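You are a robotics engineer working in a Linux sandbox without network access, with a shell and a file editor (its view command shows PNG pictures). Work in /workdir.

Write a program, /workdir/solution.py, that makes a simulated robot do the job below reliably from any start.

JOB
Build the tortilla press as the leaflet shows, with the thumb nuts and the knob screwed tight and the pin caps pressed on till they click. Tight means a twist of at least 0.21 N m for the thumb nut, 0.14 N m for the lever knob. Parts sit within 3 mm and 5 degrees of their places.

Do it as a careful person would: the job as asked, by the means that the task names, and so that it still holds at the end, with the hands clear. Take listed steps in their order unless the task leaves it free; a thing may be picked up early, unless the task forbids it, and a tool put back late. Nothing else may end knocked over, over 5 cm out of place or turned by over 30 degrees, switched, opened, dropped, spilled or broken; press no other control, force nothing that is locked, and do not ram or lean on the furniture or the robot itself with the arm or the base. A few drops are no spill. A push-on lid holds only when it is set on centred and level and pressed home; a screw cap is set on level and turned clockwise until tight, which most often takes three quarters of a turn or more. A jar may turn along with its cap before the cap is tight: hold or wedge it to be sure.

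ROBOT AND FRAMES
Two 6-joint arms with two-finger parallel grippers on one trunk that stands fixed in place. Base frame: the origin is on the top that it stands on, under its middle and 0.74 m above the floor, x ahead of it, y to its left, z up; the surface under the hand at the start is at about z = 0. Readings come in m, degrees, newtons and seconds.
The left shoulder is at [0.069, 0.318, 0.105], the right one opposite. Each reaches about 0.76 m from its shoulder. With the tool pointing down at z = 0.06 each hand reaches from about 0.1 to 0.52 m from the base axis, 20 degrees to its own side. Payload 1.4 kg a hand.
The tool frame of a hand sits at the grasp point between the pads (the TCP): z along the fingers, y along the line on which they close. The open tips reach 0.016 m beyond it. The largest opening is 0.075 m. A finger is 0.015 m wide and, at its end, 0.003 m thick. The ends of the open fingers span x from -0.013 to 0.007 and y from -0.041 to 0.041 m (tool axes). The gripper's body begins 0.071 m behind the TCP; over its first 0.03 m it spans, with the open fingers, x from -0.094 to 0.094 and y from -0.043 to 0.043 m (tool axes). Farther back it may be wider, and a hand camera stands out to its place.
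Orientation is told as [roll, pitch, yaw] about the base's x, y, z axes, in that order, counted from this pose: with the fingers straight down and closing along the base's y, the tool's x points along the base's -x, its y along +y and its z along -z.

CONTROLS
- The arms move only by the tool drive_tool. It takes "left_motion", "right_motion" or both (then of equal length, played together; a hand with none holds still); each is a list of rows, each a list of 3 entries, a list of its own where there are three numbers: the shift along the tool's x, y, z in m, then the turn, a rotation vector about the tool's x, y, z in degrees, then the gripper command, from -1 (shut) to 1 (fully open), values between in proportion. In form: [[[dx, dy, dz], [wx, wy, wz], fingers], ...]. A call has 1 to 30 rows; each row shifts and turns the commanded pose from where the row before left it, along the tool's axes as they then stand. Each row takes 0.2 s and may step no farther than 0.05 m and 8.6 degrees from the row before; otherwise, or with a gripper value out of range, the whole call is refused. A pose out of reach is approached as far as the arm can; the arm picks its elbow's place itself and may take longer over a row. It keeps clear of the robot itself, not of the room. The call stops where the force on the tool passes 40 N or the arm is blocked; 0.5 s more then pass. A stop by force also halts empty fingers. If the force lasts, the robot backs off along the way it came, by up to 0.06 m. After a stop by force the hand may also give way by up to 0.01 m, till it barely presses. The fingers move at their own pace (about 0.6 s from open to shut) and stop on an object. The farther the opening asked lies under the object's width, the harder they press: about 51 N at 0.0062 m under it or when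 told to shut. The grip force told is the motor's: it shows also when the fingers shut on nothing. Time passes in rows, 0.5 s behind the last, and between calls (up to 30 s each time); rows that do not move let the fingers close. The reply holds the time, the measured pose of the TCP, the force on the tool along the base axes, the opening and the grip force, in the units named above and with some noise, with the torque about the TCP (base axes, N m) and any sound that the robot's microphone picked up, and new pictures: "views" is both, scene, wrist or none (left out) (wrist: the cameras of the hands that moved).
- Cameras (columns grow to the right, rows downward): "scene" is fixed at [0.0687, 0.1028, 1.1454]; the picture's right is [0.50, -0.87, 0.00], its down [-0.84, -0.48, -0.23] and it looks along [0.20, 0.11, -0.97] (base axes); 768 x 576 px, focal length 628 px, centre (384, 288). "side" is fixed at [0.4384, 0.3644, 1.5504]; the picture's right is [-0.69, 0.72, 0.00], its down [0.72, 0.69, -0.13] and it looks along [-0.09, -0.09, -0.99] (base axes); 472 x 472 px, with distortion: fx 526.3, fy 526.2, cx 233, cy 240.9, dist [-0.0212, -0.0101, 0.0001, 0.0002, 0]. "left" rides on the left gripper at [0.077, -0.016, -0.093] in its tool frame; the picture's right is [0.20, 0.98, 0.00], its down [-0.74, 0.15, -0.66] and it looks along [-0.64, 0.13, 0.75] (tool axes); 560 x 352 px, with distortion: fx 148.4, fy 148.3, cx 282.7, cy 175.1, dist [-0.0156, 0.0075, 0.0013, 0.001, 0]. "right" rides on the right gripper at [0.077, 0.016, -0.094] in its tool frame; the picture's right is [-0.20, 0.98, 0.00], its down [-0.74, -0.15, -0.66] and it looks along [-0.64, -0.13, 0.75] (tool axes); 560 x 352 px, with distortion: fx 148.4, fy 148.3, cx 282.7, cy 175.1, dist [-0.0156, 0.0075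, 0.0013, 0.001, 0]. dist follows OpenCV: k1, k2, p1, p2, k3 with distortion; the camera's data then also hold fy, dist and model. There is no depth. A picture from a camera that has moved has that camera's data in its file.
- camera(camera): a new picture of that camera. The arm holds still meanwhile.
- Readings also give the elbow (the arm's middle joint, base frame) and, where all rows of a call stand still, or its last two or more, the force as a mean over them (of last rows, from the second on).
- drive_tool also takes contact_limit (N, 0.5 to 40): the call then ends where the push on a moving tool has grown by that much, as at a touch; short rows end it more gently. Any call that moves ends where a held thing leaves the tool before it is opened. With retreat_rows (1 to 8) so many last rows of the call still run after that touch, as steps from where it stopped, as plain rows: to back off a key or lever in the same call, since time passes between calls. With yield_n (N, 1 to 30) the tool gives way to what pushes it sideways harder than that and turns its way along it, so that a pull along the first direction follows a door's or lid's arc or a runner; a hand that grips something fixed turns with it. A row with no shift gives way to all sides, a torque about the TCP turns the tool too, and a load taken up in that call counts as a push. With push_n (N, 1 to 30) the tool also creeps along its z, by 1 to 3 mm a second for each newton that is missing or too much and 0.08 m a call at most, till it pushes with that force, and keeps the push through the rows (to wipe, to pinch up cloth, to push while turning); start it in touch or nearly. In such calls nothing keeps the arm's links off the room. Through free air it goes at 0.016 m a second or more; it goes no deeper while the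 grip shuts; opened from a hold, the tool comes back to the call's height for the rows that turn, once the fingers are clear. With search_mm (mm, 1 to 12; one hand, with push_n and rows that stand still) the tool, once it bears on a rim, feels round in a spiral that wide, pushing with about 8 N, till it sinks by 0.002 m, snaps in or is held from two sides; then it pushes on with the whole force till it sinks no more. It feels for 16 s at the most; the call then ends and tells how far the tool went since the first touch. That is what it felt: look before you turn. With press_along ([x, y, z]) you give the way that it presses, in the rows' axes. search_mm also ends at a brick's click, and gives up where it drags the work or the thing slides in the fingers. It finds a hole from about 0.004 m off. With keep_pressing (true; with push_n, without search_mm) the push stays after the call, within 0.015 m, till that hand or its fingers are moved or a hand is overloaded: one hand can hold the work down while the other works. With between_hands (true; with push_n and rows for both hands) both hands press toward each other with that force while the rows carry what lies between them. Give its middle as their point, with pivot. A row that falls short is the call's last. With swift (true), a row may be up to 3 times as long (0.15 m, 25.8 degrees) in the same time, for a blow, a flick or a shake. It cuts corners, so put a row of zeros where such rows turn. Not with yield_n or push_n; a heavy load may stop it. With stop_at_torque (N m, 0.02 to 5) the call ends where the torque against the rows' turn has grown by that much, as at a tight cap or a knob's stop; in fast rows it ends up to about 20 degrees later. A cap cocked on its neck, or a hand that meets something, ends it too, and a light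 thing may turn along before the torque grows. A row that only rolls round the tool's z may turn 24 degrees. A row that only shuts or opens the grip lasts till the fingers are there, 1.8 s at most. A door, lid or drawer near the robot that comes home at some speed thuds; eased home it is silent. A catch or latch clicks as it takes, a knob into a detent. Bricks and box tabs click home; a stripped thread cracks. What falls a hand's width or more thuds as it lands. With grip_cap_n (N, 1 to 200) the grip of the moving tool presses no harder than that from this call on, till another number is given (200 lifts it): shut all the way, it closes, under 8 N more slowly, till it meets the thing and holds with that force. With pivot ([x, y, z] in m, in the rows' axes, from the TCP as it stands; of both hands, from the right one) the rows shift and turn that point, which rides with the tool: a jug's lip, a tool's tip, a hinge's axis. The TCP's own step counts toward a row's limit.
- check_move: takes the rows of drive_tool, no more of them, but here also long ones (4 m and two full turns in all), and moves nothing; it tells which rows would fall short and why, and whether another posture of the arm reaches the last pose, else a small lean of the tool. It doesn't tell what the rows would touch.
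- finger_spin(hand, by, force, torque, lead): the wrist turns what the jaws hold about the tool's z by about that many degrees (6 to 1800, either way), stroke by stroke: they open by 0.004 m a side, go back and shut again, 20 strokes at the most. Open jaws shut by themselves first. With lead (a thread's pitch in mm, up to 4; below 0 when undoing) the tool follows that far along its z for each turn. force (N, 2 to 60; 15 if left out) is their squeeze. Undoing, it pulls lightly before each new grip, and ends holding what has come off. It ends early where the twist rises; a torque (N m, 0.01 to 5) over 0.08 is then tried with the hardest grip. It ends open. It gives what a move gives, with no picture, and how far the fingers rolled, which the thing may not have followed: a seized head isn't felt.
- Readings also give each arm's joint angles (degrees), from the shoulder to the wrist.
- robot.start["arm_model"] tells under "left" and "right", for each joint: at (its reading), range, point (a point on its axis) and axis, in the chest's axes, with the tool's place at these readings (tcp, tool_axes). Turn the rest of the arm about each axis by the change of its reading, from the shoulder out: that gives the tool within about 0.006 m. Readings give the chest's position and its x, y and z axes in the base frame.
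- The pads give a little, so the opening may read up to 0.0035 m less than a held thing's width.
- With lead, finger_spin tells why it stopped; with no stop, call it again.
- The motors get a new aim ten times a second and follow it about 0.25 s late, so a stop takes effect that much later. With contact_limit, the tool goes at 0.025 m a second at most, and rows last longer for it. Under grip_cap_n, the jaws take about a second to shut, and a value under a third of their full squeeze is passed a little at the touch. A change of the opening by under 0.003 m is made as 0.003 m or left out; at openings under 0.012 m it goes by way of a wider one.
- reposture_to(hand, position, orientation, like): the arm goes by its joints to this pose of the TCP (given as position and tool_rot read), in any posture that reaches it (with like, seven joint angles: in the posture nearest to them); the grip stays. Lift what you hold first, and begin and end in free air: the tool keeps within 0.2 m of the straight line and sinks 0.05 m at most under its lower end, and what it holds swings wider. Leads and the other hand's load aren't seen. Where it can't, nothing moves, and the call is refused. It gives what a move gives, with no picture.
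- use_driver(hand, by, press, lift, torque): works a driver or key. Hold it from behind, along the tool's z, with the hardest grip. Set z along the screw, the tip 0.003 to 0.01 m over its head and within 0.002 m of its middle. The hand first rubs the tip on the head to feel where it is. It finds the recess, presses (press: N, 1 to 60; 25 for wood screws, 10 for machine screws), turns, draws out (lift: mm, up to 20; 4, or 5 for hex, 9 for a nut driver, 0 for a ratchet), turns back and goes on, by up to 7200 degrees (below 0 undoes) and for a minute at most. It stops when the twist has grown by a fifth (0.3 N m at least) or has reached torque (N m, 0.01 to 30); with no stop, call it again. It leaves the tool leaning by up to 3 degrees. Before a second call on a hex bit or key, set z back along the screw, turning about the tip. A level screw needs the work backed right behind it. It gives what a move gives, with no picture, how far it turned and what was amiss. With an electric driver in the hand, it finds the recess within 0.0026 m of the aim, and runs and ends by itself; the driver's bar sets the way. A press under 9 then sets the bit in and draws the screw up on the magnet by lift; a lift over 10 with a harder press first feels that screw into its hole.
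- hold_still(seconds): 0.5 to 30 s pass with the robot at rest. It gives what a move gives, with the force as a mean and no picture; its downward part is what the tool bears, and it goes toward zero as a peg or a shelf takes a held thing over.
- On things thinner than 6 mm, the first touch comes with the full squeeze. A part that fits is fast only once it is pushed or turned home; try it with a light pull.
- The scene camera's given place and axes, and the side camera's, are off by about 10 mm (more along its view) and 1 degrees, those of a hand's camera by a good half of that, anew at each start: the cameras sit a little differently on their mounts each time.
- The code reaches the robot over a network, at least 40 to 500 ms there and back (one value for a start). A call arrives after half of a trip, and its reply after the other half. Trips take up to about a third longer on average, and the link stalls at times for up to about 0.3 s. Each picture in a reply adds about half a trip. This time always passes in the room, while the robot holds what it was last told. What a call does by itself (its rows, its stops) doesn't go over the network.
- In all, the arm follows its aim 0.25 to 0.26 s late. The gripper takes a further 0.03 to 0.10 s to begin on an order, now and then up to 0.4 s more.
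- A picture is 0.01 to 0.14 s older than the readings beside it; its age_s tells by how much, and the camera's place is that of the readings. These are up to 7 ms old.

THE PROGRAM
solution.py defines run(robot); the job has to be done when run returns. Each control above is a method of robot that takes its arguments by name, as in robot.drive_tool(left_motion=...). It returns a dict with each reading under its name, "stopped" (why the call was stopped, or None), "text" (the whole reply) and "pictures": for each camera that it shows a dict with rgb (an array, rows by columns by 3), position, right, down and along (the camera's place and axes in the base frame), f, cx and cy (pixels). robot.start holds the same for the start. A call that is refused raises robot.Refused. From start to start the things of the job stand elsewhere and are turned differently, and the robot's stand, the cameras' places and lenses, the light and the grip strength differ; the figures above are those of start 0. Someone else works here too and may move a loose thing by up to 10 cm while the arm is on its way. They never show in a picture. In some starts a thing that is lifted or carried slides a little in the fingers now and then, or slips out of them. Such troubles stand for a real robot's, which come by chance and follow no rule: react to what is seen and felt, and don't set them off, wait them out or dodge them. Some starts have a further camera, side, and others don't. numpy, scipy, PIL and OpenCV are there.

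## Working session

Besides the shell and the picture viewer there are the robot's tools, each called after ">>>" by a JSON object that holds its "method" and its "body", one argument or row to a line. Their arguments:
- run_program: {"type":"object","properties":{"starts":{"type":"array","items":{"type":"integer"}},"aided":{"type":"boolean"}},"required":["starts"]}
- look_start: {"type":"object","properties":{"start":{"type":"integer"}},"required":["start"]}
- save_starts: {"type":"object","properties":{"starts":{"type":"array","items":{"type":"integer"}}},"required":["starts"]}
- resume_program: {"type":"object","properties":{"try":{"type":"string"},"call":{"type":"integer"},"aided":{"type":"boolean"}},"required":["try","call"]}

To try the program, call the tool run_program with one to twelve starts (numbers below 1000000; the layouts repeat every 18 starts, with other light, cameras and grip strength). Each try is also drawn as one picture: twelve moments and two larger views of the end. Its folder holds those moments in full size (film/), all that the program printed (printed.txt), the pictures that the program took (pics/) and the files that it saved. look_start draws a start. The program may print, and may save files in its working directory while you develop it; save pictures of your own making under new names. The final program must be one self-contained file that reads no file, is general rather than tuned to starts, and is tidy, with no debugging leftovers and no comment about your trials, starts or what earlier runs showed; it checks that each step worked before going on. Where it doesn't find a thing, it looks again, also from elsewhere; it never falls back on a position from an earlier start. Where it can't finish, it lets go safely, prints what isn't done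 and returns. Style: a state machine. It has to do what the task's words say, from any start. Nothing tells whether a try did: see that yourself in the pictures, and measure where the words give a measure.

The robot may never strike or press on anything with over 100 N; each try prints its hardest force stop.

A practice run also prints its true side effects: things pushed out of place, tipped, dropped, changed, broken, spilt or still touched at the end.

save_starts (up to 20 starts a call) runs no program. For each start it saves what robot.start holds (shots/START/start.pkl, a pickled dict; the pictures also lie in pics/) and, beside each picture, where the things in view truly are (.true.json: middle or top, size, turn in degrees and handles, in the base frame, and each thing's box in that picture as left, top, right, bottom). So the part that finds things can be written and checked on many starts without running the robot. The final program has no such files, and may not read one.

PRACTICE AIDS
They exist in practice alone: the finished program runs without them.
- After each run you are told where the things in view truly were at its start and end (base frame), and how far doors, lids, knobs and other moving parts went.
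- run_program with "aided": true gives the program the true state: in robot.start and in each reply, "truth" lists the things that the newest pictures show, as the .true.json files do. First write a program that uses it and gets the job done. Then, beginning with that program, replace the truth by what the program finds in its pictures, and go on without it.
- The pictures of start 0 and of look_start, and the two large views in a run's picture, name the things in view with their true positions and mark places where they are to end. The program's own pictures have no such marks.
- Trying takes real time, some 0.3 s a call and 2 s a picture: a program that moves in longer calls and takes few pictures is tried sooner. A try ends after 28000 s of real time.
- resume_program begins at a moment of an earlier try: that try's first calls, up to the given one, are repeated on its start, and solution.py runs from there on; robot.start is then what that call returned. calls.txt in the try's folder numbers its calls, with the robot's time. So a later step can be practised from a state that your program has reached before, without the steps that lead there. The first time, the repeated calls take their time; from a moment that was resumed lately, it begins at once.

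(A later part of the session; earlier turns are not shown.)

View /workdir/tmp/a.png

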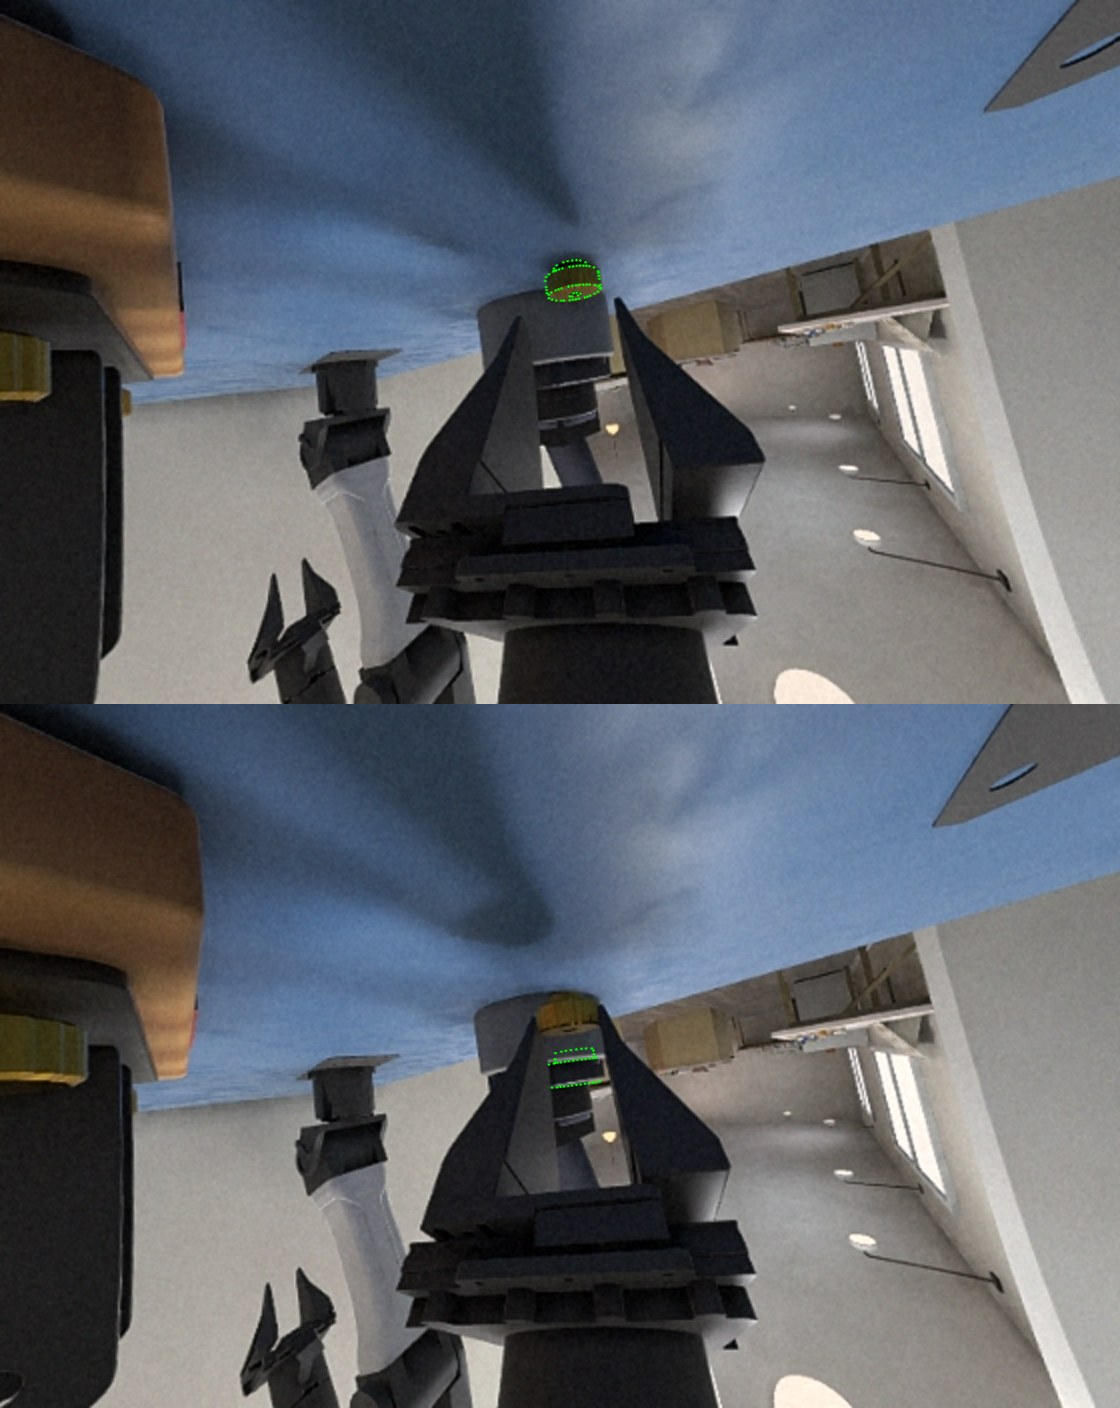

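```bash
cd /workdir; cat src/s09_search.py
```

```text
# ---------------------------------------------------------------------------------------------
# Finding the parts
# ---------------------------------------------------------------------------------------------

# A sighting counts when its likeness in colour plus twice its edge score reaches the bar.
Guise = namedtuple("Guise", "count paint lying yaws bar")
GUISES = {
    "base": Guise(1, "wood", shift(), range(-90, 90, 10), 2.0),
    "plate": Guise(1, "wood", shift(), range(0, 360, 10), 1.85),
    "leaflet": Guise(1, "print", turn(1, 30), range(-42, 43, 7), 1.9),
    "lever": Guise(1, "wood", shift(), range(0, 180, 5), 1.85),
    "hinge": Guise(1, "light", shift(), range(0, 180, 9), 1.85),
    "fork": Guise(1, "dark", shift(), range(0, 180, 9), 1.7),
    "rest": Guise(1, "wood", shift(), range(0, 180, 10), 1.6),
    "pad": Guise(1, "light", shift(), range(0, 180, 15), 2.0),
    "knob": Guise(1, "red", shift(), range(0, 360, 360), 1.9),
    "nut": Guise(4, "brass", shift(), range(0, 360, 360), 1.8),
    "pin": Guise(2, "dark", at(z=11.2), range(0, 360, 12), 1.35),
    "cap": Guise(2, "red", at(z=11.1), range(-60, 90, 60), 1.4),
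}
RIVALS = (("base", "plate"), ("leaflet",), ("lever", "hinge", "fork", "rest", "pad"), ("knob", "nut", "pin", "cap"))
GROOVES = [end @ at(x, 29) for end in TWICE for x in (-30, 30)]
TWO_ENDED, PROVEN = ("base", "plate", "lever", "cap"), 4.0
RING, MATCH = 32, 0.5
SWIVEL = np.eye(6)[0]
OVERLOOK, DRAWN_UP = np.array([0, 0, -5, 85, 0, 0]), np.array([0, -22, -8, 78, 0, 0])
TOUR = ((0, 90), (45, -100), (-40, 0), (15, 0), (-55, 100), (0, -100), (60, 90), (-55, -100))


@cache
def probes(kind):
    """Points inside a part as it lies, and two rings round it: on the table and at its top."""
    shape, lying = SHAPES[kind], GUISES[kind].lying
    points = np.random.default_rng(0).uniform(shape.low, shape.high, (4000, 3))
    inner = np.any([(points @ normals.T < offsets - 1 * MM).all(1) for normals, offsets, *_ in shape.solids], 0)
    body = apply(lying, shape.points)
    hull = cv2.convexHull(body[:, :2].astype(np.float32), clockwise=False)[:, 0]
    sides = np.roll(hull, -1, 0) - hull
    ends = np.cumsum(norm(sides))
    stations = np.linspace(0, ends[-1], RING, endpoint=False)
    i = np.searchsorted(ends, stations)
    along = unit(sides[i])
    rim = hull[i] + sides[i] - along * (ends[i] - stations)[:, None]
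    rim += along[:, ::-1] * (1, -1) * (0.005 + 0.04 * shape.radius)
    return np.vstack([ring(rim, 0), ring(rim, body[:, 2].max()), apply(lying, points[inner][:48])])


@cache
def marks(kind):
    """The edges of a part that would lie elsewhere if it were turned end for end."""
    shape = copy.copy(SHAPES[kind])
    odd = cKDTree(apply(TWICE[1], shape.points)).query(shape.points)[0] > 2 * MM
    shape.samples = [np.vstack(shape.samples)[odd]]
    return shape.done()


def marks_proof(picture, kind, T, hidden):
    """How much better a part's marks meet the picture's edges at T than turned end for end."""
    fits = [refine(picture, marks(kind), U, spread(0.3, 0.1), hidden, np.zeros(6)) for U in T @ TWICE]
    return sum(sign * (fit.score - 0.22) * fit.size for sign, fit in zip((1, -1), fits) if fit)


def mouth_proof(picture, kind, T, hidden):
    """Whether a cap's end that faces the camera has a hole in it, or none, as it should at T."""
    facing = unit(inv(T)[:3, 3])[1]
    face = np.vstack([disc(radius, corners=16) for radius in (6.8, 8, 1.2, 2.5, 3.8)])
    points = apply(T, ring(face, np.sign(facing) * CAP_HALF, "y") * MM)
    if abs(facing) < 0.5 or norm(T[:3, 3]) > 0.3 or hidden(points).any() or not picture.cells(points)[0].all():
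        return 0.0
    values, plane = picture.rgb[picture.cells(points)][:, 0], np.c_[face, np.ones(len(face))]
    misses = values - plane @ np.linalg.lstsq(plane[:32], values[:32], rcond=None)[0]
    rim, middle = (np.sqrt(np.mean(some ** 2)) for some in (misses[:32], misses[32:]))
    return np.sign(facing) * np.clip(6 * (middle / (rim + 0.5) - 1.9), -5, 5) * (rim < 5)


def largest_first(thing):
    return thing.kind == "leaflet", -thing.shape.radius


def stands(spots):
    """Poses on the table from rows of x, y and yaw."""
    poses = turn(2, spots[:, 2])
    poses[:, :2, 3] = spots[:, :2]
    return poses


def onto_table(camera, points):
    """Where the lines of sight through points meet the table, all in the camera's frame."""
    fall = np.maximum(-points @ camera[2, :3], 0.1 * norm(points))
    return points * (camera[2, 3] / fall)[..., None]


def resemblance(picture, kind, cells, free):
    """From a part's probes: the share of it in free view, and how much that looks like the part."""
    free = free * (cells[0] > 0)
    paint, table = (picture.paints[name][cells] * free for name in (GUISES[kind].paint, "table"))
    shown = free[..., 2 * RING:].mean(-1)
    painted = (paint + free - table)[..., 2 * RING:].mean(-1) / np.maximum(shown, 0.01) - 1
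    other = free - paint if kind == "leaflet" else np.maximum(table, 0.4 * (free - paint))
    clear = np.maximum(other[..., :RING], other[..., RING:2 * RING])
    known = np.maximum(np.minimum(free[..., :RING], free[..., RING:2 * RING]), clear)
    return shown, np.maximum(painted, 0) * (clear + 0.5 * (1 - known)).mean(-1)


class Search:
    """Looks through one picture for parts of the right colour and outline with table round them."""

    def __init__(self, picture, camera, hidden):
        self.picture, self.into, self.eye = picture, inv(camera), camera[:3, 3]
        columns, rows = (np.arange(2, size, 4) for size in picture.size)
        self.rays = picture.rays(grid(rows, columns)[:, ::-1])
        covered = hidden(onto_table(camera, self.rays)).reshape(len(rows), -1).astype(np.uint8)
        self.free = 1 - cv2.resize(cv2.dilate(covered, np.ones((2, 2))), tuple(picture.size))

    def match(self, kind, poses, in_view):
        """Scores for poses on the table; they fade where less than the share in_view is shown."""
        scores = []
        for some in np.array_split(poses, 1 + len(poses) // 1000):
            cells = self.picture.cells(apply(self.into @ some, probes(kind)))
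            shown, likeness = resemblance(self.picture, kind, cells, self.free[cells])
            scores.append(likeness * ramp(shown, in_view - 0.3, in_view))
        return np.concatenate(scores)

    def candidates(self, kind, count, walls, in_view):
        """The likeliest poses on the table for a kind of part."""
        shape, guise = SHAPES[kind], GUISES[kind]
        breadth = np.median(shape.high - shape.low)
        step, centre = np.clip(breadth / 5, 0.004, 0.02), probes(kind)[2 * RING:].mean(0)
        places = grid(np.arange(-0.02, walls[0] + 0.02, step), np.arange(-walls[2], walls[1], step), centre[2:])
        far, cells = norm(places - self.eye), self.picture.cells(apply(self.into, places))
        painted = cv2.dilate(self.picture.paints[guise.paint], np.ones((5, 5)))[cells] > 0.5
        places = places[painted & (self.picture.paints["table"][cells] < 0.6) & (self.free[cells] > 0) & (cells[0] > 0)
                        & (self.eye[2] > 0.4 * far) & (self.picture.focal[0] * breadth > 8 * far)]
        spots = np.c_[np.repeat(places[:, :2], len(guise.yaws), 0), np.tile(guise.yaws, len(places))]
        spots[:, :2] -= apply(turn(2, spots[:, 2]), centre)[:, :2]
        scores = self.match(kind, stands(spots), in_view)
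        found = []
        while len(found) < count and len(spots) and scores.max() > 0.6 * MATCH:
            spot = spots[scores.argmax()]
            scores[norm(spots[:, :2] - spot[:2]) < max(0.6 * shape.radius, 0.016)] = 0
            for share in (0.5, 0.25):
                near = spot + grid(*[range(-2, 3)] * 3) * share * (step, step, guise.yaws.step % 360)
                values = self.match(kind, stands(near), in_view)
                spot = near[values > values.max() - 0.01].mean(0)
            found.append(stands(spot[None])[0])
        return found


class Finder(Rig):
    """Keeps track of which things are found and which are missing."""

    def __init__(self, robot):
        super().__init__(robot)
        self.missing = [Thing(self.belief, kind) for kind, guise in GUISES.items() for _ in range(guise.count)]
        self.fixed_cameras = {name: Frame(self.belief, None, Picture(data).stated_pose, spread((10, 10, 15), 1))
                              for name, data in robot.start["pictures"].items() if name not in SIDES}

    def forget(self, thing):
        thing.hand_to(None)
        self.things.remove(thing)
        self.missing.append(thing)

    def doubt(self, viewer, thing):
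        """How far, across the line of sight, a thing may lie from where a camera expects it."""
        T, _, covariance = self.belief.relation(viewer, thing)
        sight = unit(inv(T)[:3, 3] - thing.shape.middle)
        A = (np.eye(3) - np.outer(sight, sight)) @ adjoint(pose(None, -thing.shape.middle))[:3]
        return np.sqrt(np.trace(A @ covariance @ A.T))

    def recheck(self, picture, viewer, thing, leeway=None):
        """Measures a thing that lies on the table; forgets it if it plainly is not there."""
        hidden, guise = self.screen(viewer, [thing]), GUISES[thing.kind]

        def probe(T):
            points = apply(T @ inv(guise.lying), probes(thing.kind))
            return picture.cells(points), ~hidden(onto_table(viewer.pose, points))

        T = inv(viewer.pose) @ thing.pose
        doubt = self.doubt(viewer, thing) / thing.shape.radius
        (rows, columns), free = probe(T)
        shown = (free & (rows > 0))[2 * RING:]
        if doubt > 0.6 + 0.006 / thing.shape.radius or (shown.mean() < 0.15 and thing.kind != "base"):
            return None
        fit = self.observe(picture, viewer, thing, leeway,
                           lambda U: doubt < 0.2 or resemblance(picture, thing.kind, *probe(U))[1] > 0.3)
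        sight = viewer.pose[:3, 3] - thing.centre
        pixels = picture.focal[0] * np.median(thing.shape.high - thing.shape.low) / norm(sight)
        if doubt < 0.3 and pixels > 8 and not (fit and 1.3 + 2 * fit.score > guise.bar):
            bare = (picture.paints["table"][rows, columns][2 * RING:] * shown).mean()
            plain = shown.mean() > 0.85 and norm(sight) < 0.25 and unit(sight)[2] > 0.7
            if bare > (0.55 if fit or thing.kind != "base" else 0.12) or plain and not (fit and thing.kind == "base"):
                self.forget(thing)
                return None
        if fit:
            thing.seen_close |= norm(sight) < 0.3 and shown.mean() > 0.6
            self.tell_ends(picture, viewer, thing)
        return fit

    def tell_ends(self, picture, viewer, thing):
        """Weighs the marks that tell one end of a thing from the other; turns it round if they say so."""
        if thing.kind in TWO_ENDED and thing.proof < 5 * PROVEN:
            T, hidden = inv(viewer.pose) @ thing.pose, self.screen(viewer, [thing])
            thing.proof += (mouth_proof if thing.kind == "cap" else marks_proof)(picture, thing.kind, T, hidden)
            if thing.proof < -1:
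                thing.rebase(TWICE[1])
                thing.proof = -thing.proof

    def crowded(self, thing, viewer):
        """Whether a thing would lie in another, or could be one of its kind that is known already."""
        points = apply(thing.pose @ inv(GUISES[thing.kind].lying), probes(thing.kind)[2 * RING:])
        for other in self.things:
            if (shape_distance(other.shape, apply(inv(other.pose), points)) < 0).mean() > 0.2:
                return True
            if other.kind == thing.kind and norm(other.centre - thing.centre) < 0.015 + 2.5 * self.doubt(viewer, other):
                return True
        return False

    def try_place(self, picture, viewer, thing, stand):
        """Sets a missing thing where the search puts it, and gives its fit there."""
        guise = GUISES[thing.kind]
        thing.put(None, stand @ guise.lying, spread(0.01, 0.01))
        thing.blur(thing.looseness((60, 60, 0.15), (0.05, 0.05, 0.45 * guise.yaws.step)))
        if self.crowded(thing, viewer):
            return None
        T, _, prior = self.belief.relation(viewer, thing)
        sight = unit(inv(T)[:3, 3] - thing.shape.middle)
        located = np.pad(np.eye(3) - np.outer(sight, sight), (0, 3)) / (0.002 + 0.045 * thing.shape.radius) ** 2
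        fit = fit_shape(picture, thing.shape, T, np.linalg.inv(np.linalg.inv(prior) + located), self.screen(viewer))
        return fit if fit and fit.score > GOOD_FIT and fit.size > 15 else None

    def offers(self, picture, viewer, search, kind, leniency):
        """Places where a missing kind of part seems to lie, as (merit, kind, stand)."""
        wanted, in_view = [thing for thing in self.missing if thing.kind == kind], 0.9 - leniency
        places = search.candidates(kind, len(wanted) + 2, self.walls, in_view) if wanted else []
        if wanted and kind == "pin":
            places += [t.pose @ groove for t in self.things if t.kind == "rest" for groove in GROOVES]
        for stand in places:
            score = search.match(kind, stand[None], in_view)[0]
            fit = score > MATCH and self.try_place(picture, viewer, wanted[0], stand)
            if fit and score + 2 * fit.score > GUISES[kind].bar - leniency:
                yield score + 2 * fit.score - GUISES[kind].bar, kind, stand

    def scan(self, picture, viewer, leniency=0.0):
        """Checks the known things in a picture, and looks through it for the missing ones."""
        for thing in sorted(self.things, key=largest_first):
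            if thing.parent is None:
                self.recheck(picture, viewer, thing, self.leeway(thing) if thing.kind == "cap" else None)
        search = Search(picture, viewer.pose, self.screen(viewer))
        self.note_table(picture, viewer, search)
        for kinds in RIVALS:
            offers = [offer for kind in kinds for offer in self.offers(picture, viewer, search, kind, leniency)]
            for _, kind, stand in sorted(offers, key=lambda offer: -offer[0]):
                thing = next((thing for thing in self.missing if thing.kind == kind), None)
                fit = thing and self.try_place(picture, viewer, thing, stand)
                if fit:
                    self.belief.absorb(viewer, thing, fit)
                    self.missing.remove(thing)
                    self.things.append(thing)
                    thing.proof, thing.seen_close = 0.0, False
                    self.tell_ends(picture, viewer, thing)
            if offers:
                search = Search(picture, viewer.pose, self.screen(viewer))

    def note_table(self, picture, viewer, search):
        """Walls may stand at the table's edges: widens the free room to the table that is surely there."""
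        table = cv2.erode(((picture.paints["table"] > 0.7) & (search.free > 0)).astype(np.uint8), np.ones((5, 5)))
        rays = search.rays[table[2::4, 2::4].ravel() > 0]
        rays = rays[-rays @ viewer.pose[2, :3] > 0.35 * norm(rays)]
        if len(rays) > 50:
            J = viewer.jacobian()
            errors = 2 * np.linalg.cholesky(J @ self.belief.covariance @ J.T).T
            reaches = [np.sort(apply(camera, onto_table(camera, rays)) @ WALL_WAYS.T, 0)[-8]
                       for camera in viewer.pose @ twist(np.vstack([errors, -errors]))]
            self.walls = np.maximum(self.walls, np.min(reaches, 0))

    def look(self, arm, *wanted, others=0):
        """Measures the wanted things, and some others in view; tells whether it saw the first."""
        picture = self.wrist_picture(arm)
        into = inv(arm.camera.pose)
        points = {t: apply(into, t.centre) for t in self.things if t not in wanted and t.parent is None}
        shown = [t for t, point in points.items() if picture.shows(point, picture.project(point))]
        shown.sort(key=lambda t: norm(points[t]) - 1.5 * t.shape.radius)
        fits = {}
        for thing in sorted({*wanted, *shown[:others]}, key=largest_first):
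            if thing is arm.held and thing.kind == "pin":
                continue  # It swings in the fingers along this camera's line of sight.
            measure = self.recheck if thing.parent is None else self.observe
            fits[thing] = measure(picture, arm.camera, thing, self.leeway(thing) if thing in wanted else None)
        return fits.get(wanted[0]) is not None

    def scan_with(self, camera, leniency=0.0):
        """Scans a new picture from a hand, or from a fixed camera given by name."""
        if camera in self.arms:
            self.scan(self.wrist_picture(camera), camera.camera, leniency)
        else:
            self.scan(self.picture(camera), self.fixed_cameras[camera], leniency)

    def parking(self, arm):
        """A posture drawn up and swung as far out of the way as the walls allow."""
        qs = DRAWN_UP + np.outer((80, 60, 40, 20, 10, 0, -15), SWIVEL) * arm.side
        gaps = Space(arm, FULL_OPENING, [], self.walls).clearance(qs)
        return qs[np.minimum(gaps, 0.02).argmax()]

    def park(self, arm):
        q = self.parking(arm)
        if np.abs(arm.q - q).max() > 8:
            self.travel(arm, q)

    def view(self, arm, thing, avoid=()):
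        """Brings a hand's camera near a thing, away from the places to avoid; tells whether it could."""
        yaw, lean, back, aside = grid(np.arange(0, 360, 20), (20, 0, -20, -40), (0, 0.03, 0.07), (0.03, 0, -0.04)).T
        poses = shift(*thing.centre) @ turn(2, yaw) @ turn(1, lean) @ DOWN
        poses = poses @ twist(np.outer(aside, np.r_[X, 0, 0, 0]) - np.outer(back + 0.07 + thing.shape.radius / 2, np.r_[Z, 0, 0, 0]))
        qs, eyes = arm.solve(poses), (poses @ arm.camera.local)[:, :3, 3]
        sights = unit(eyes - thing.centre)
        costs = norm(qs - arm.q) / 150 + back / 0.05 + np.abs(aside) / 0.06 + 3 * np.abs(sights[:, 2] - 0.8)
        if thing.kind == "cap":
            costs -= 5 * np.abs(sights @ thing.pose[:3, 1])
        for eye in avoid:
            costs += 3 * ramp(norm(eyes - eye), 0.15, 0)
        good, space = np.flatnonzero(arm.slack(qs) > 4), self.space(arm, FULL_OPENING)
        good = good[np.minimum(space.clearance(qs[good]), space.zone_gap(qs[good])) > 0.025]
        if len(good):
            self.travel(arm, qs[good[costs[good].argmin()]], FULL_OPENING)
        return len(good) > 0

    def watch(self, arm, thing, base, key=0, postures=()):
        """Brings a hand's camera to where it best tells how a part, near one of its keys, stands to the base.

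        It keeps clear of the other arm, also in further postures. Tells whether it found a place.
        """
        how, other, count = HANDLING[thing.kind], self.other(arm), 8000
        point, random = apply(thing.pose, how.keys[key]), np.random.default_rng(int(self.reply["t"]))
        yaw, lean, tilt, far = random.uniform((0, -70, -30, 0.07), (360, 30, 30, 0.24), (count, 4)).T
        poses = turn(2, yaw) @ turn(1, lean) @ turn(0, tilt) @ DOWN
        sights = unit(np.c_[random.uniform((-0.9, -0.7), (0.9, 0.1), (count, 2)), np.ones(count)]) * far[:, None]
        poses[:, :3, 3] = point - (poses[:, :3, :3] @ apply(arm.camera.local, sights)[..., None])[..., 0]
        qs = arm.solve(poses)
        qs = qs[arm.slack(qs) > 4][:400]
        space, balls = self.space(arm, FULL_OPENING), [other.balls(q, FULL_OPENING / 2) for q in (other.q, *postures)]
        space.other = tuple(map(np.concatenate, zip(*balls)))
        qs = qs[np.minimum(space.clearance(qs), space.zone_gap(qs)) > 0.025][:60]
        priors = {thing: spread(3, 3), base: spread(3, 1)}
        assemblies = {each: self.assembly(each) for each in priors}

        def vagueness(q):
            total = 0.0
            with arm.supposing(q):
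                for each, (members, shape) in assemblies.items():
                    T = inv(arm.camera.pose) @ each.pose
                    chosen = arm.lens.outline(shape, T, self.screen(arm.camera, members), gap=4)[0]
                    motion = arm.lens.sensitivity(shape, T, chosen)
                    after = np.linalg.inv(np.linalg.inv(priors[each]) + motion.T @ motion / (1 + len(chosen) / 100))
                    for mark in how.keys:
                        A = adjoint(inv(thing.pose @ shift(*mark)) @ each.pose)[:3] * how.weights[:, None]
                        total += np.trace(A @ after @ A.T)
            return total

        for q in sorted(qs, key=vagueness)[:3]:
            if self.space(arm, FULL_OPENING).route(arm.q, q) is not None:
                self.travel(arm, q, FULL_OPENING)
                return True
        return False

    def tour(self, wanted):
        """Looks over the table from ever more places, and ever less strictly, while wanted() holds."""
        for leniency in (0.0, 0.15, 0.3):
            for swivel, roll in TOUR:
                for name in self.fixed_cameras:
                    if wanted():
                        self.scan_with(name, leniency)
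                for arm in self.arms:
                    q = OVERLOOK + arm.side * np.array([swivel, 0, 0, 0, 0, roll])
                    if wanted() and self.space(arm, FULL_OPENING).clearance(q[None])[0] > ROOMY:
                        self.travel(arm, q, FULL_OPENING)
                        self.scan_with(arm, leniency)

    def seek(self, kind, wanted):
        """Looks for the missing things of a kind where they were last, then all over the table."""
        for thing in [thing for thing in self.missing if thing.kind == kind and thing.seen_close]:
            for arm in self.nearest_arms(thing):
                if wanted():
                    self.park(self.other(arm))
                    if self.view(arm, thing):
                        self.scan_with(arm)
        if wanted():
            for arm in self.arms:
                self.park(arm)
        self.tour(wanted)

    def inspect(self, thing, arms):
        """Looks at a thing from close by until it is measured and its ends are told apart."""
        eyes = []
        for arm in [arm for arm in arms for _ in range(2)]:
            if thing not in self.things or thing.seen_close and (thing.kind not in TWO_ENDED or thing.proof > PROVEN):
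                return
            self.park(self.other(arm))
            if self.view(arm, thing, eyes):
                eyes.append(arm.camera.pose[:3, 3])
                self.scan_with(arm)

    def nearest_arms(self, thing):
        return sorted(self.arms, key=lambda arm: norm(arm.mount[:3, 3] - thing.centre))
```

```bash
cd /workdir; sed -n 150,298p src/s02_shapes.py; cat dev/t_pl5.py; grep -a "ASK" runs/035_start37/log.txt | sed -n 9,44p | cut -c1-135 | sed 's/hand would fall short//; s/the arm would meet the robot.s//'
```

```text
PAD_TOP = 17.0
LEVER_HOLE_X, LEVER_HOLE_Z, LEVER_TOP, LEVER_STUD_X, LEVER_STUD_TOP = -110.0, 11.0, 22.0, 106.5, 33.0
SHANK, PIN_HEAD, CAP_HALF = 53.0, 17.0, 9.0
STUDS = [(x, side * y) for x, y in ((FORK_X, FORK_STUD_Y), (HINGE_X, HINGE_STUD_Y))
         for side in (1, -1)]


def stud(shape, centre, bottom, top, radius=2.8):
    profile = [(radius, bottom), (radius, top - 1), (radius - 0.8, top)]
    return shape.lathe(profile, centre, sharp=95, unseen=(0,))


def draw_base():
    shape = Shape(2.5).prism(oblong(-145.1, 145.1, -95.1, 95.1, 3.8), 5.2, BOARD_TOP, fillet=2.6)
    for side in (-1, 1):
        shape.prism(oblong(-140, 140, *sorted((side * 75, side * 94.5))), -0.5, 5.2, fillet=2, unseen=(1,))
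    shape.circle(82, (0, 0), BOARD_TOP, 1, kind=LINE, corners=96)
    for centre in STUDS:
        stud(shape, centre, BOARD_TOP, STUD_TOP)
    return shape


def draw_bracket(reach, stud_y, hole_z, **foot):
    shape = Shape().prism(oblong(-18, 18, -reach, reach, 5.2), 0.6, FOOT, **foot)
    ear = oblong(FOOT, hole_z + EAR_ABOVE_HOLE, -13.8, 13.8, (4.7, 0, 0, 4.7))
    for side in (-1, 1):
        shape.circle(3.8, (0, side * stud_y), FOOT, 1)
        shape.prism(ear, side * EAR_INSIDE, side * EAR_OUTSIDE, "y")
        shape.circle(4.8, (hole_z, 0), side * EAR_INSIDE, -side, "y")
        shape.circle(4.8, (hole_z, 0), side * EAR_OUTSIDE, side, "y")
    return shape


def draw_plate():
    shape = Shape(2).prism(oblong(-90, 90, -90, 90, 12), 0.9, 17.2, rounding=12)
    shape.prism(oblong(18, RIB_TOP, -75, 132, (4.7, 4.7, 0, 4.7)), -14.1, 14.1, "y", fillet=0.6)
    for side in (-1, 1):
        shape.circle(4.4, (HINGE_HOLE_Z, PLATE_HOLE_X), side * 14.1, side, "y")
        stud(shape, (PEGS_X + side * 25, 0), RIB_TOP, PEG_TOP, 3.75)
    return shape


def draw_lever():
    shape = Shape().prism(oblong(0.4, LEVER_TOP + 0.2, -123.5, 123.5, 5), -14, 14, "y", fillet=0.5)
    for side in (-1, 1):
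        shape.circle(4.3, (LEVER_HOLE_Z, LEVER_HOLE_X), side * 14, side, "y")
    return stud(shape, (LEVER_STUD_X, 0), LEVER_TOP, LEVER_STUD_TOP)


def draw_pad():
    shape = Shape().prism(oblong(-40, 40, -14, 14, 5), 0.7, PAD_TOP, rounding=5)
    return shape.circle(4.65, (-25, 0), PAD_TOP, 1).circle(4.65, (25, 0), PAD_TOP, 1)


def draw_nut():
    shape = Shape().lathe([(13.75, 5), (13.75, 14.6)], fillet=0.75)
    return shape.lathe([(8.5, 0.4), (8.5, 5)], unseen=(1,)).circle(3.1, (0, 0), 15.2, 1, corners=12)


def draw_knob():
    head = [(17.7, 16.3), (17.7, 28.2), (16.5, 30.6), (9.2, 33.7), (1, 34)]
    return Shape().lathe([(10.6, 0.3), (10.6, 16.3)], unseen=(1,)).lathe(head, sharp=70, fillet=0.6)


def draw_pin():
    """Its origin lies under the head; the shank points along -y."""
    shape = Shape().prism(octagon(21.8), 0, PIN_HEAD, "y", fillet=0.9, sharp=50)
    return shape.lathe([(3.9, 0), (3.9, -45), (2.2, -SHANK)], axis="y", unseen=(0,))


def draw_cap():
    """Its mouth faces +y."""
    shape = Shape().prism(octagon(22), -CAP_HALF, CAP_HALF, "y", fillet=0.9)
    return shape.circle(5.2, (0, 0), CAP_HALF, 1, "y")


def draw_rest():
    shape = Shape().prism(oblong(-45, 45, -12, 12), 0.7, 8, unseen=(1,))
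    for a, b in ((-45, -33.5), (-26.5, 26.5), (33.5, 45)):
        shape.prism(oblong(a, b, -12, 12), 8, 13, unseen=(0,))
    return shape


def draw_leaflet():
    return Shape(4).prism(oblong(0, 3, -211, 211), 0, 305)


def draw_stand():
    """The robot's fixed parts in the base frame."""
    shape = Shape(20).lathe([(52, 0), (52, 115)]).lathe([(25, 115), (25, 400)], (-8, 0))
    shape.prism(oblong(-120, 20, -60, 60), 400, 700)
    for y in (-300, 300):
        shape.prism(oblong(22, 98, y - 103, y + 103), 27, 66)
        shape.lathe([(45, 0), (45, 110)], (60, y))
    return shape


SHAPES = {
    "base": draw_base().done(),
    "fork": draw_bracket(73, FORK_STUD_Y, FORK_HOLE_Z, sharp=95).done(),
    "hinge": draw_bracket(83.9, HINGE_STUD_Y, HINGE_HOLE_Z).done(),
    "plate": draw_plate().done(),
    "lever": draw_lever().done(),
    "pad": draw_pad().done(),
    "nut": draw_nut().done(),
    "knob": draw_knob().done(),
    "pin": draw_pin().done(),
    "cap": draw_cap().done(),
    "rest": draw_rest().done(),
    "leaflet": draw_leaflet().done(),
}
STAND = draw_stand().done()
# The room round an arm's foot, in its mount, that the robot keeps its hands out of.
FOOT_ZONE = Shape(20).prism(oblong(-45, 39, -101, 101), -97, -42).lathe([(59, -42), (59, 25)], (5, 0)).done()

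# The lines of the two fingers that a hand's camera sees, with y counted outward from the pad.
FINGER_LINES = {
    "carrier": ([(5.8, 2.8, 15.8), (6.35, 7.35, -12.3), (5.85, 23.3, -49), (5.1, 24.2, -68)],
                [(5.8, 2.8, 15.8), (3.6, 0.5, 15.9), (-6.7, -0.2, 13), (-59.4, 3.2, -44.1)]),
    "runner": ([(5.8, 2.4, 15.8), (6.05, 7.4, -12.5), (6.3, 24.8, -54.5), (6.4, 24.75, -62.1)],
               [(5.8, 2.4, 15.8), (4.1, 0.2, 15.9), (-9, -0.2, 13), (-57.3, 2.5, -43.8)]),
}
FINGER_SECTIONS = ((16, 2.6, -7), (-12, 7.5, -30), (-51, 24, -64), (-72, 24.5, -80))


def draw_finger_lines(side, opening):
    shape = Shape()
    for name, outward in (("carrier", side), ("runner", -side)):
        for line in FINGER_LINES[name]:
            points = (np.array(line) + Y * opening / MM / 2) * (1, outward, 1)
            front = np.tile(X, (len(points) - 1, 1))
            shape.edges(points[:-1], points[1:], front, front, CREASE)
    return shape.done()


def draw_finger(outward):
    shape = Shape(20)
    rings = [[(6.2, 0, z), (6.2, outward * thick, z), (back, outward * thick * 0.6, z), (back, 0, z)]
             for z, thick, back in FINGER_SECTIONS]
    for i in range(len(rings) - 1):
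        shape.loft(rings[i:i + 2])
    return shape.prism(oblong(-12, 6.5, *sorted((outward * 24, -outward * 38))), -77, -65).done()


FINGERS = {outward: draw_finger(outward) for outward in (-1, 1)}
PALM = Shape(20).prism(oblong(-87, 6.5, -46, 46), -100, -73).lathe([(32, -200), (32, -100)], (-44, 0))
PALM.done()


from t_plan import *
s=int(sys.argv[1]); kind=sys.argv[2]
rig=world(s); th=min((t for t in rig.things if t.kind==kind),key=lambda t:min(norm(t.centre-a.mount[:3,3]) for a in rig.arms))
how=HANDLING[kind]
for a in rig.arms:
    sp=rig.room(a,how.width+WIDE,[th]); rows=[]
    for gi,g in enumerate(how.grips):
      for ti,U in enumerate(how.turns):
        G=th.pose@U@g.pose
        for wi,way in enumerate((Z,-G[:3,2])):
            qs=a.solve(raised(G,np.array([0,0.004,0.017,0.035]),way)); sl=a.slack(qs).min()
            if sl>-3:
                c=sp.clearance(qs)/MM; rows.append((min(sl,c.min()),gi,round(lean(G)),ti,wi,round(sl),c.round(1),round(sp.zone_gap(qs).min()/MM),qs[0].round()))
    rows.sort(key=lambda r:-r[0]); print(a.name,len(rows))
    for r in rows[:8]: print('  ',*r[1:])
[709 1716s] ASK right [-47.   2.  57.  64.  17.  29.] right : row 3, 4 (row 3:  body
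[710 1716s] ASK right [-47.   2.  57.  64.  17.  29.] right : row 4 (row 4:  body; s
[711 1716s] ASK right [ -2. -42.  65.  68.  -1.  78.] right : row 3, 4 (row 3:  body
[712 1716s] ASK right [ -2. -42.  65.  68.  -1.  78.] right : row 3, 4 (row 3:  body
[713 1716s] ASK right [-43. -10.  59.  63.  14.  35.] right : row 3, 4 (row 3:  body
[714 1716s] ASK right [ 15. -42.  64.  70. -10.  96.] right : row 1, 3, 4 (row 1: joint 4 at its end (1 is at the 
[715 1716s] ASK right [-17. -36.  65.  66.   6.  63.] right : row 3, 4 (row 3:  body
[716 1716s] ASK right [ 15. -42.  64.  70. -10.  96.] right : row 1, 3, 4 (row 1: joint 4 at its end (1 is at the 
[717 1716s] ASK right [-17. -36.  65.  66.   6.  63.] right : row 3, 4 (row 3:  body
[718 1716s] ASK right [ 32. -43.  64.  63.  16. -66.] right : row 1, 2, 3, 4 (row 1: joint 4 at its end (1 is at t
[719 1716s] ASK right [ 34. -41.  63.  65.   8. -65.] right : row 1, 2, 3, 4 (row 1: joint 4 at its end (1 is at t
[720 1716s] ASK right [-43. -10.  59.  63.  14.  35.] right : row 3, 4 (row 3:  body
[721 1716s] ASK right [-36. -16.  63.  63.  16.  42.] right : row 3, 4 (row 3:  body
[722 1716s] ASK right [-37. -21.  61.  63.  10.  43.] right : row 3, 4 (row 3:  body
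[723 1716s] ASK right [-41.  -4.  62.  62.  19.  34.] right : row 3, 4 (row 3:  body
[724 1716s] ASK right [-41.  -4.  62.  62.  19.  34.] right : row 3, 4 (row 3:  body
[725 1716s] ASK right [ 34. -41.  63.  65.   8. -65.] right : row 1, 2, 3, 4 (row 1: joint 4 at its end (1 is at t
[726 1716s] ASK right [-37. -21.  61.  63.  10.  43.] right : row 3, 4 (row 3:  body
[727 1716s] ASK right [  -0.  -39.   64.   72.   25. -101.] right : row 3, 4 (row 3: the arm would meet the robot'
[728 1716s] ASK right [ 17. -43.  64.  68.  17. -82.] right : row 1, 3, 4 (row 1: joint 4 at its end (1 is at the 
[729 1716s] ASK right [ 17. -43.  64.  68.  17. -82.] right : row 3, 4 (row 3:  body
[730 1716s] ASK right [-28. -27.  64.  64.  12.  51.] right : row 3, 4 (row 3:  body
[731 1716s] ASK right [-28. -27.  64.  64.  12.  51.] right : row 3, 4 (row 3:  body
[732 1716s] ASK right [ 32. -38.  62.  73. -18. 114.] right : row 1, 2, 3, 4 (row 1: joint 4 at its end (1 is at t
[733 1716s] ASK right [-36. -16.  63.  63.  16.  42.] right : row 3, 4 (row 3:  body
[734 1716s] ASK right [  -0.  -39.   64.   72.   25. -101.] right : row 3, 4 (row 3: the arm would meet the robot'
[735 1716s] ASK right [ 32. -43.  64.  63.  16. -66.] right : row 1, 3, 4 (row 1: joint 4 at its end (1 is at the 
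[736 1716s] ASK right [-28. -31.  63.  64.   5.  52.] right : row 3, 4 (row 3:  body
[737 1716s] ASK right [-28. -31.  63.  64.   5.  52.] right : row 3, 4 (row 3:  body
[738 1716s] ASK right [ 19. -43.  64.  68.   8. -80.] right : row 1, 3, 4 (row 1: joint 4 at its end (1 is at the 
[740 1716s] ASK right [-47.   2.  57.  64.  17.  29.] right : row 3, 4 (row 3:  body
[741 1716s] ASK right [-47.   2.  57.  64.  17.  29.] right : row 4 (row 4:  body; s
[742 1716s] ASK right [ -2. -42.  65.  68.  -1.  78.] right : row 3, 4 (row 3:  body
[743 1716s] ASK right [ -2. -42.  65.  68.  -1.  78.] right : row 3, 4 (row 3:  body
[744 1716s] ASK right [-43. -10.  59.  63.  14.  35.] right : row 3, 4 (row 3:  body
[745 1716s] ASK right [ 15. -42.  64.  70. -10.  96.] right : row 1, 3, 4 (row 1: joint 4 at its end (1 is at the 
```

View /workdir/runs/035_start37/film.png

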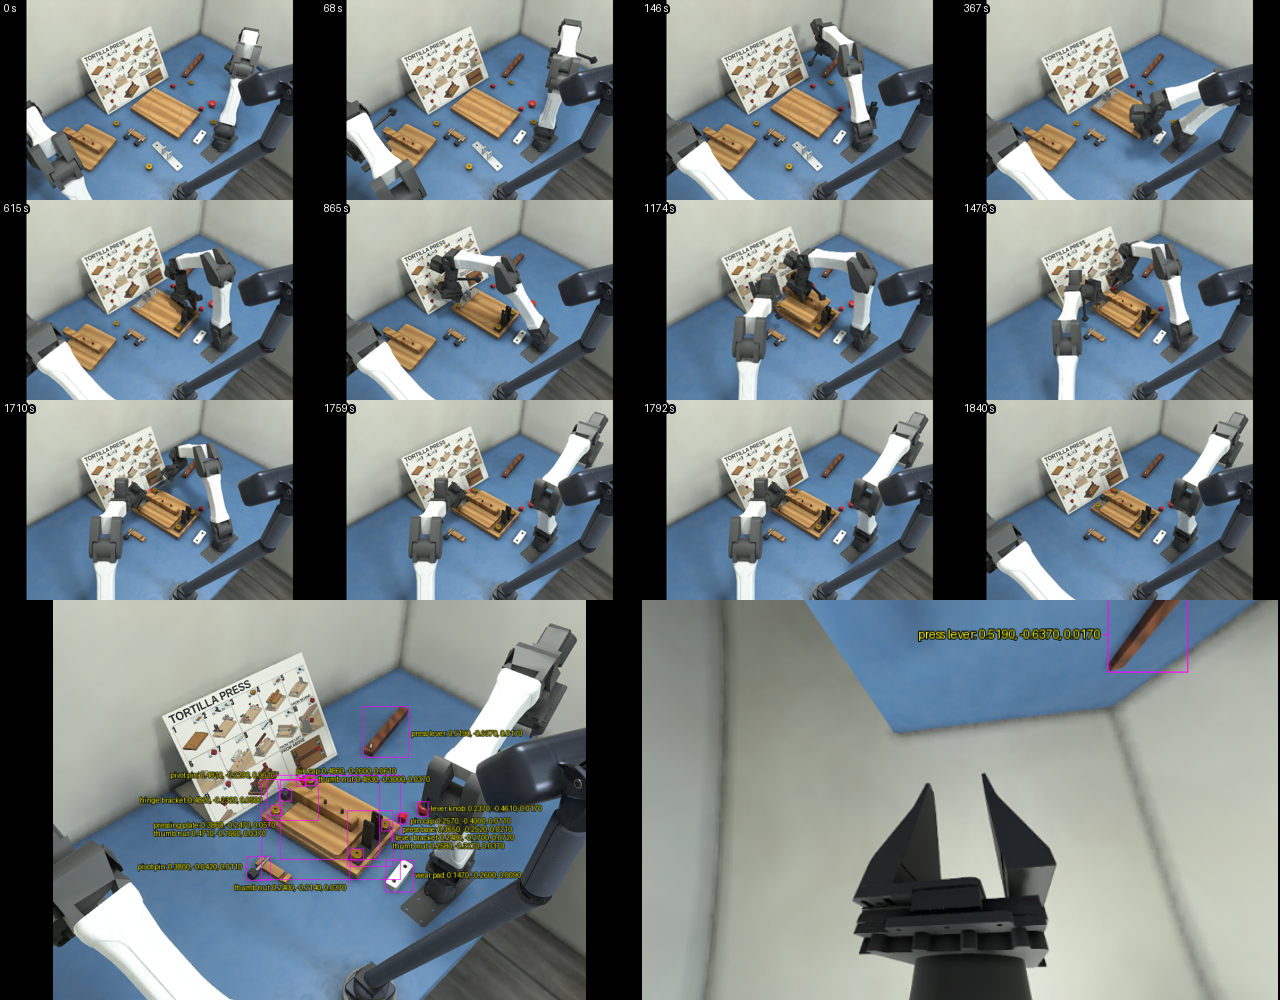

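```bash
cd /workdir/dev; export OMP_NUM_THREADS=1; cat t_plan.py; python3 t_pl5.py 1 pad; python3 - <<'E'
import json,glob
t=json.load(open(glob.glob('/workdir/shots/1/pics/*scene*.true.json')[0]))
for x in (t if isinstance(t,list) else t['things']): print(x['name'],x['centre'],x['yaw'])
E
```

```text
from t_s2 import *
def world(s):
    rig=Hands(Fake(load_start(s))); truth=load_truth(s); b=[T for k,T in truth if k=='base'][0]
    truth.append(('leaflet',shift(b[0,3]+0.175,b[1,3])@turn(1,30)))
    for k,T in truth:
        t=next((t for t in rig.missing if t.kind==k),None)
        if t: rig.missing.remove(t); t.put(None,T,spread(1,1)); rig.things.append(t)
    rig.walls=np.array([b[0,3]+0.35,b[1,3]+0.68,0.68-b[1,3]]); rig.park=lambda a:None; rig.set_fingers=lambda a,o:None; return rig
def lean(T): return np.degrees(np.arccos(-T[2,2]))
if __name__=='__main__':
  for s in map(int,sys.argv[1:]):
    rig=world(s); fitted={'base':next(t for t in rig.things if t.kind=='base')}; out=[]; t0=time.time()
    for st in LEAFLET:
        T=fitted[st.anchor].pose@st.seat; loose=[t for t in rig.things if t.kind==st.kind and t not in fitted.values()]
        pin=fitted[st.name[:-3]+'pin'] if st.kind=='cap' else None; o=st.kind+':'
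        try:
            for n in range(3):
                P0={t:t.pose for t in loose}; m=rig.plan_move(loose,T,pin); m.thing.local=m.place; o+=f"{'~' if m.is_relay else ''}{m.arm.name[0].upper()}{m.cost:.1f}"+('/' if m.way[2]<0.999 else ''); g=rig.space(m.arm,HANDLING[st.kind].width+WIDE).zone_gap(m.arm.solve(raised(P0[m.thing]@m.grip,np.array([0,HOVER]),m.way))).min(); o+=f'<{g/MM:.0f}>' if g<0.022 else ''
                if not m.is_relay: break
            th=m.thing; th.local=T
        except Trouble: o+='FAIL'; th=loose[0]; th.local=T
        fitted[st.name]=th
        if st.kind in SCREWED:
            try: p=rig.plan_strokes(th,T); o+=f"({p.arm.name[0]}{p.sweep}@{lean(p.grip):.0f})"
            except Trouble: o+='(NOTURN)'
        out.append(o)
    print(s,f'{time.time()-t0:.0f}s',*out,flush=True)
left 23
   0 36 0 1 48 [-2.6 -2.1 -0.8 -1.2] 40 [-81.  45. -20.  28.   1.  -2.]
   34 45 0 1 54 [-2.6 -2.6 -2.2 -1.4] 40 [-81.  44. -14.  14.   2.  -2.]
   24 36 0 0 27 [-2.  -2.8 -3.5 -3.3] 40 [-81.  52. -34.  34.   1.  -2.]
   34 45 0 0 49 [-2.6 -3.4 -3.8 -4.1] 40 [-81.  44. -14.  14.   2.  -2.]
   13 27 0 0 33 [-4.3 -3.9 -1.4 -4.2] 40 [-81.  47. -28.  42.   1.  -2.]
   13 27 0 1 40 [-4.3 -4.4 -0.7 -1.4] 40 [-81.  47. -28.  42.   1.  -2.]
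   1 27 0 0 13 [-2.1 -3.2 -4.5 -3.9] 40 [-81.  56. -44.  50.   1.  -2.]
   14 18 0 1 7 [-2.6 -1.9 -4.6 -4.1] 40 [-81.  63. -59.  67.   1.  -2.]
right 102
   30 18 0 0 15 [3.8 6.6 6.6 8.8] -9 [-36. -20.  61.  62.  12.  42.]
   30 18 0 1 16 [ 3.8  7.2  9.3 13.9] -9 [-36. -20.  61.  62.  12.  42.]
   31 27 0 0 15 [ 3.3  7.3 12.4 12.4] -6 [-42.  -9.  59.  62.  16.  34.]
   31 27 0 1 16 [ 3.3  6.9 16.6 21.6] -5 [-42.  -9.  59.  62.  16.  34.]
   32 36 0 0 14 [ 3.   7.  16.2 16.2] -2 [-46.   2.  56.  63.  19.  28.]
   32 36 0 1 16 [ 3.   6.2 15.  12.3] 1 [-46.   2.  56.  63.  19.  28.]
   8 36 0 0 15 [3.  5.2 5.2 5.2] -13 [-40.  -3.  61.  62.  22.  33.]
   8 36 0 1 17 [ 3.   5.8  8.5 13.3] -12 [-40.  -3.  61.  62.  22.  33.]
press base [0.366, -0.252, 0.021] -81.0
hinge bracket [0.184, -0.089, 0.025] 177.0
lever bracket [0.128, -0.477, 0.046] 133.0
pressing plate [0.47, 0.142, 0.031] -73.0
pivot pin [0.321, -0.054, 0.011] 45.0
wear pad [0.147, -0.26, 0.009] -79.0
press lever [0.519, -0.637, 0.017] 15.0
pivot pin [0.38, -0.042, 0.011] 45.0
thumb nut [0.469, -0.031, 0.008] 79.0
thumb nut [0.192, 0.006, 0.008] -84.0
thumb nut [0.425, -0.512, 0.008] 156.0
thumb nut [0.161, -0.379, 0.008] -85.0
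pin cap [0.257, -0.4, 0.011] -3.0
pin cap [0.473, -0.414, 0.011] -25.0
lever knob [0.237, -0.461, 0.017] 1.0
pin rest [0.352, -0.059, 0.007] -79.0
```

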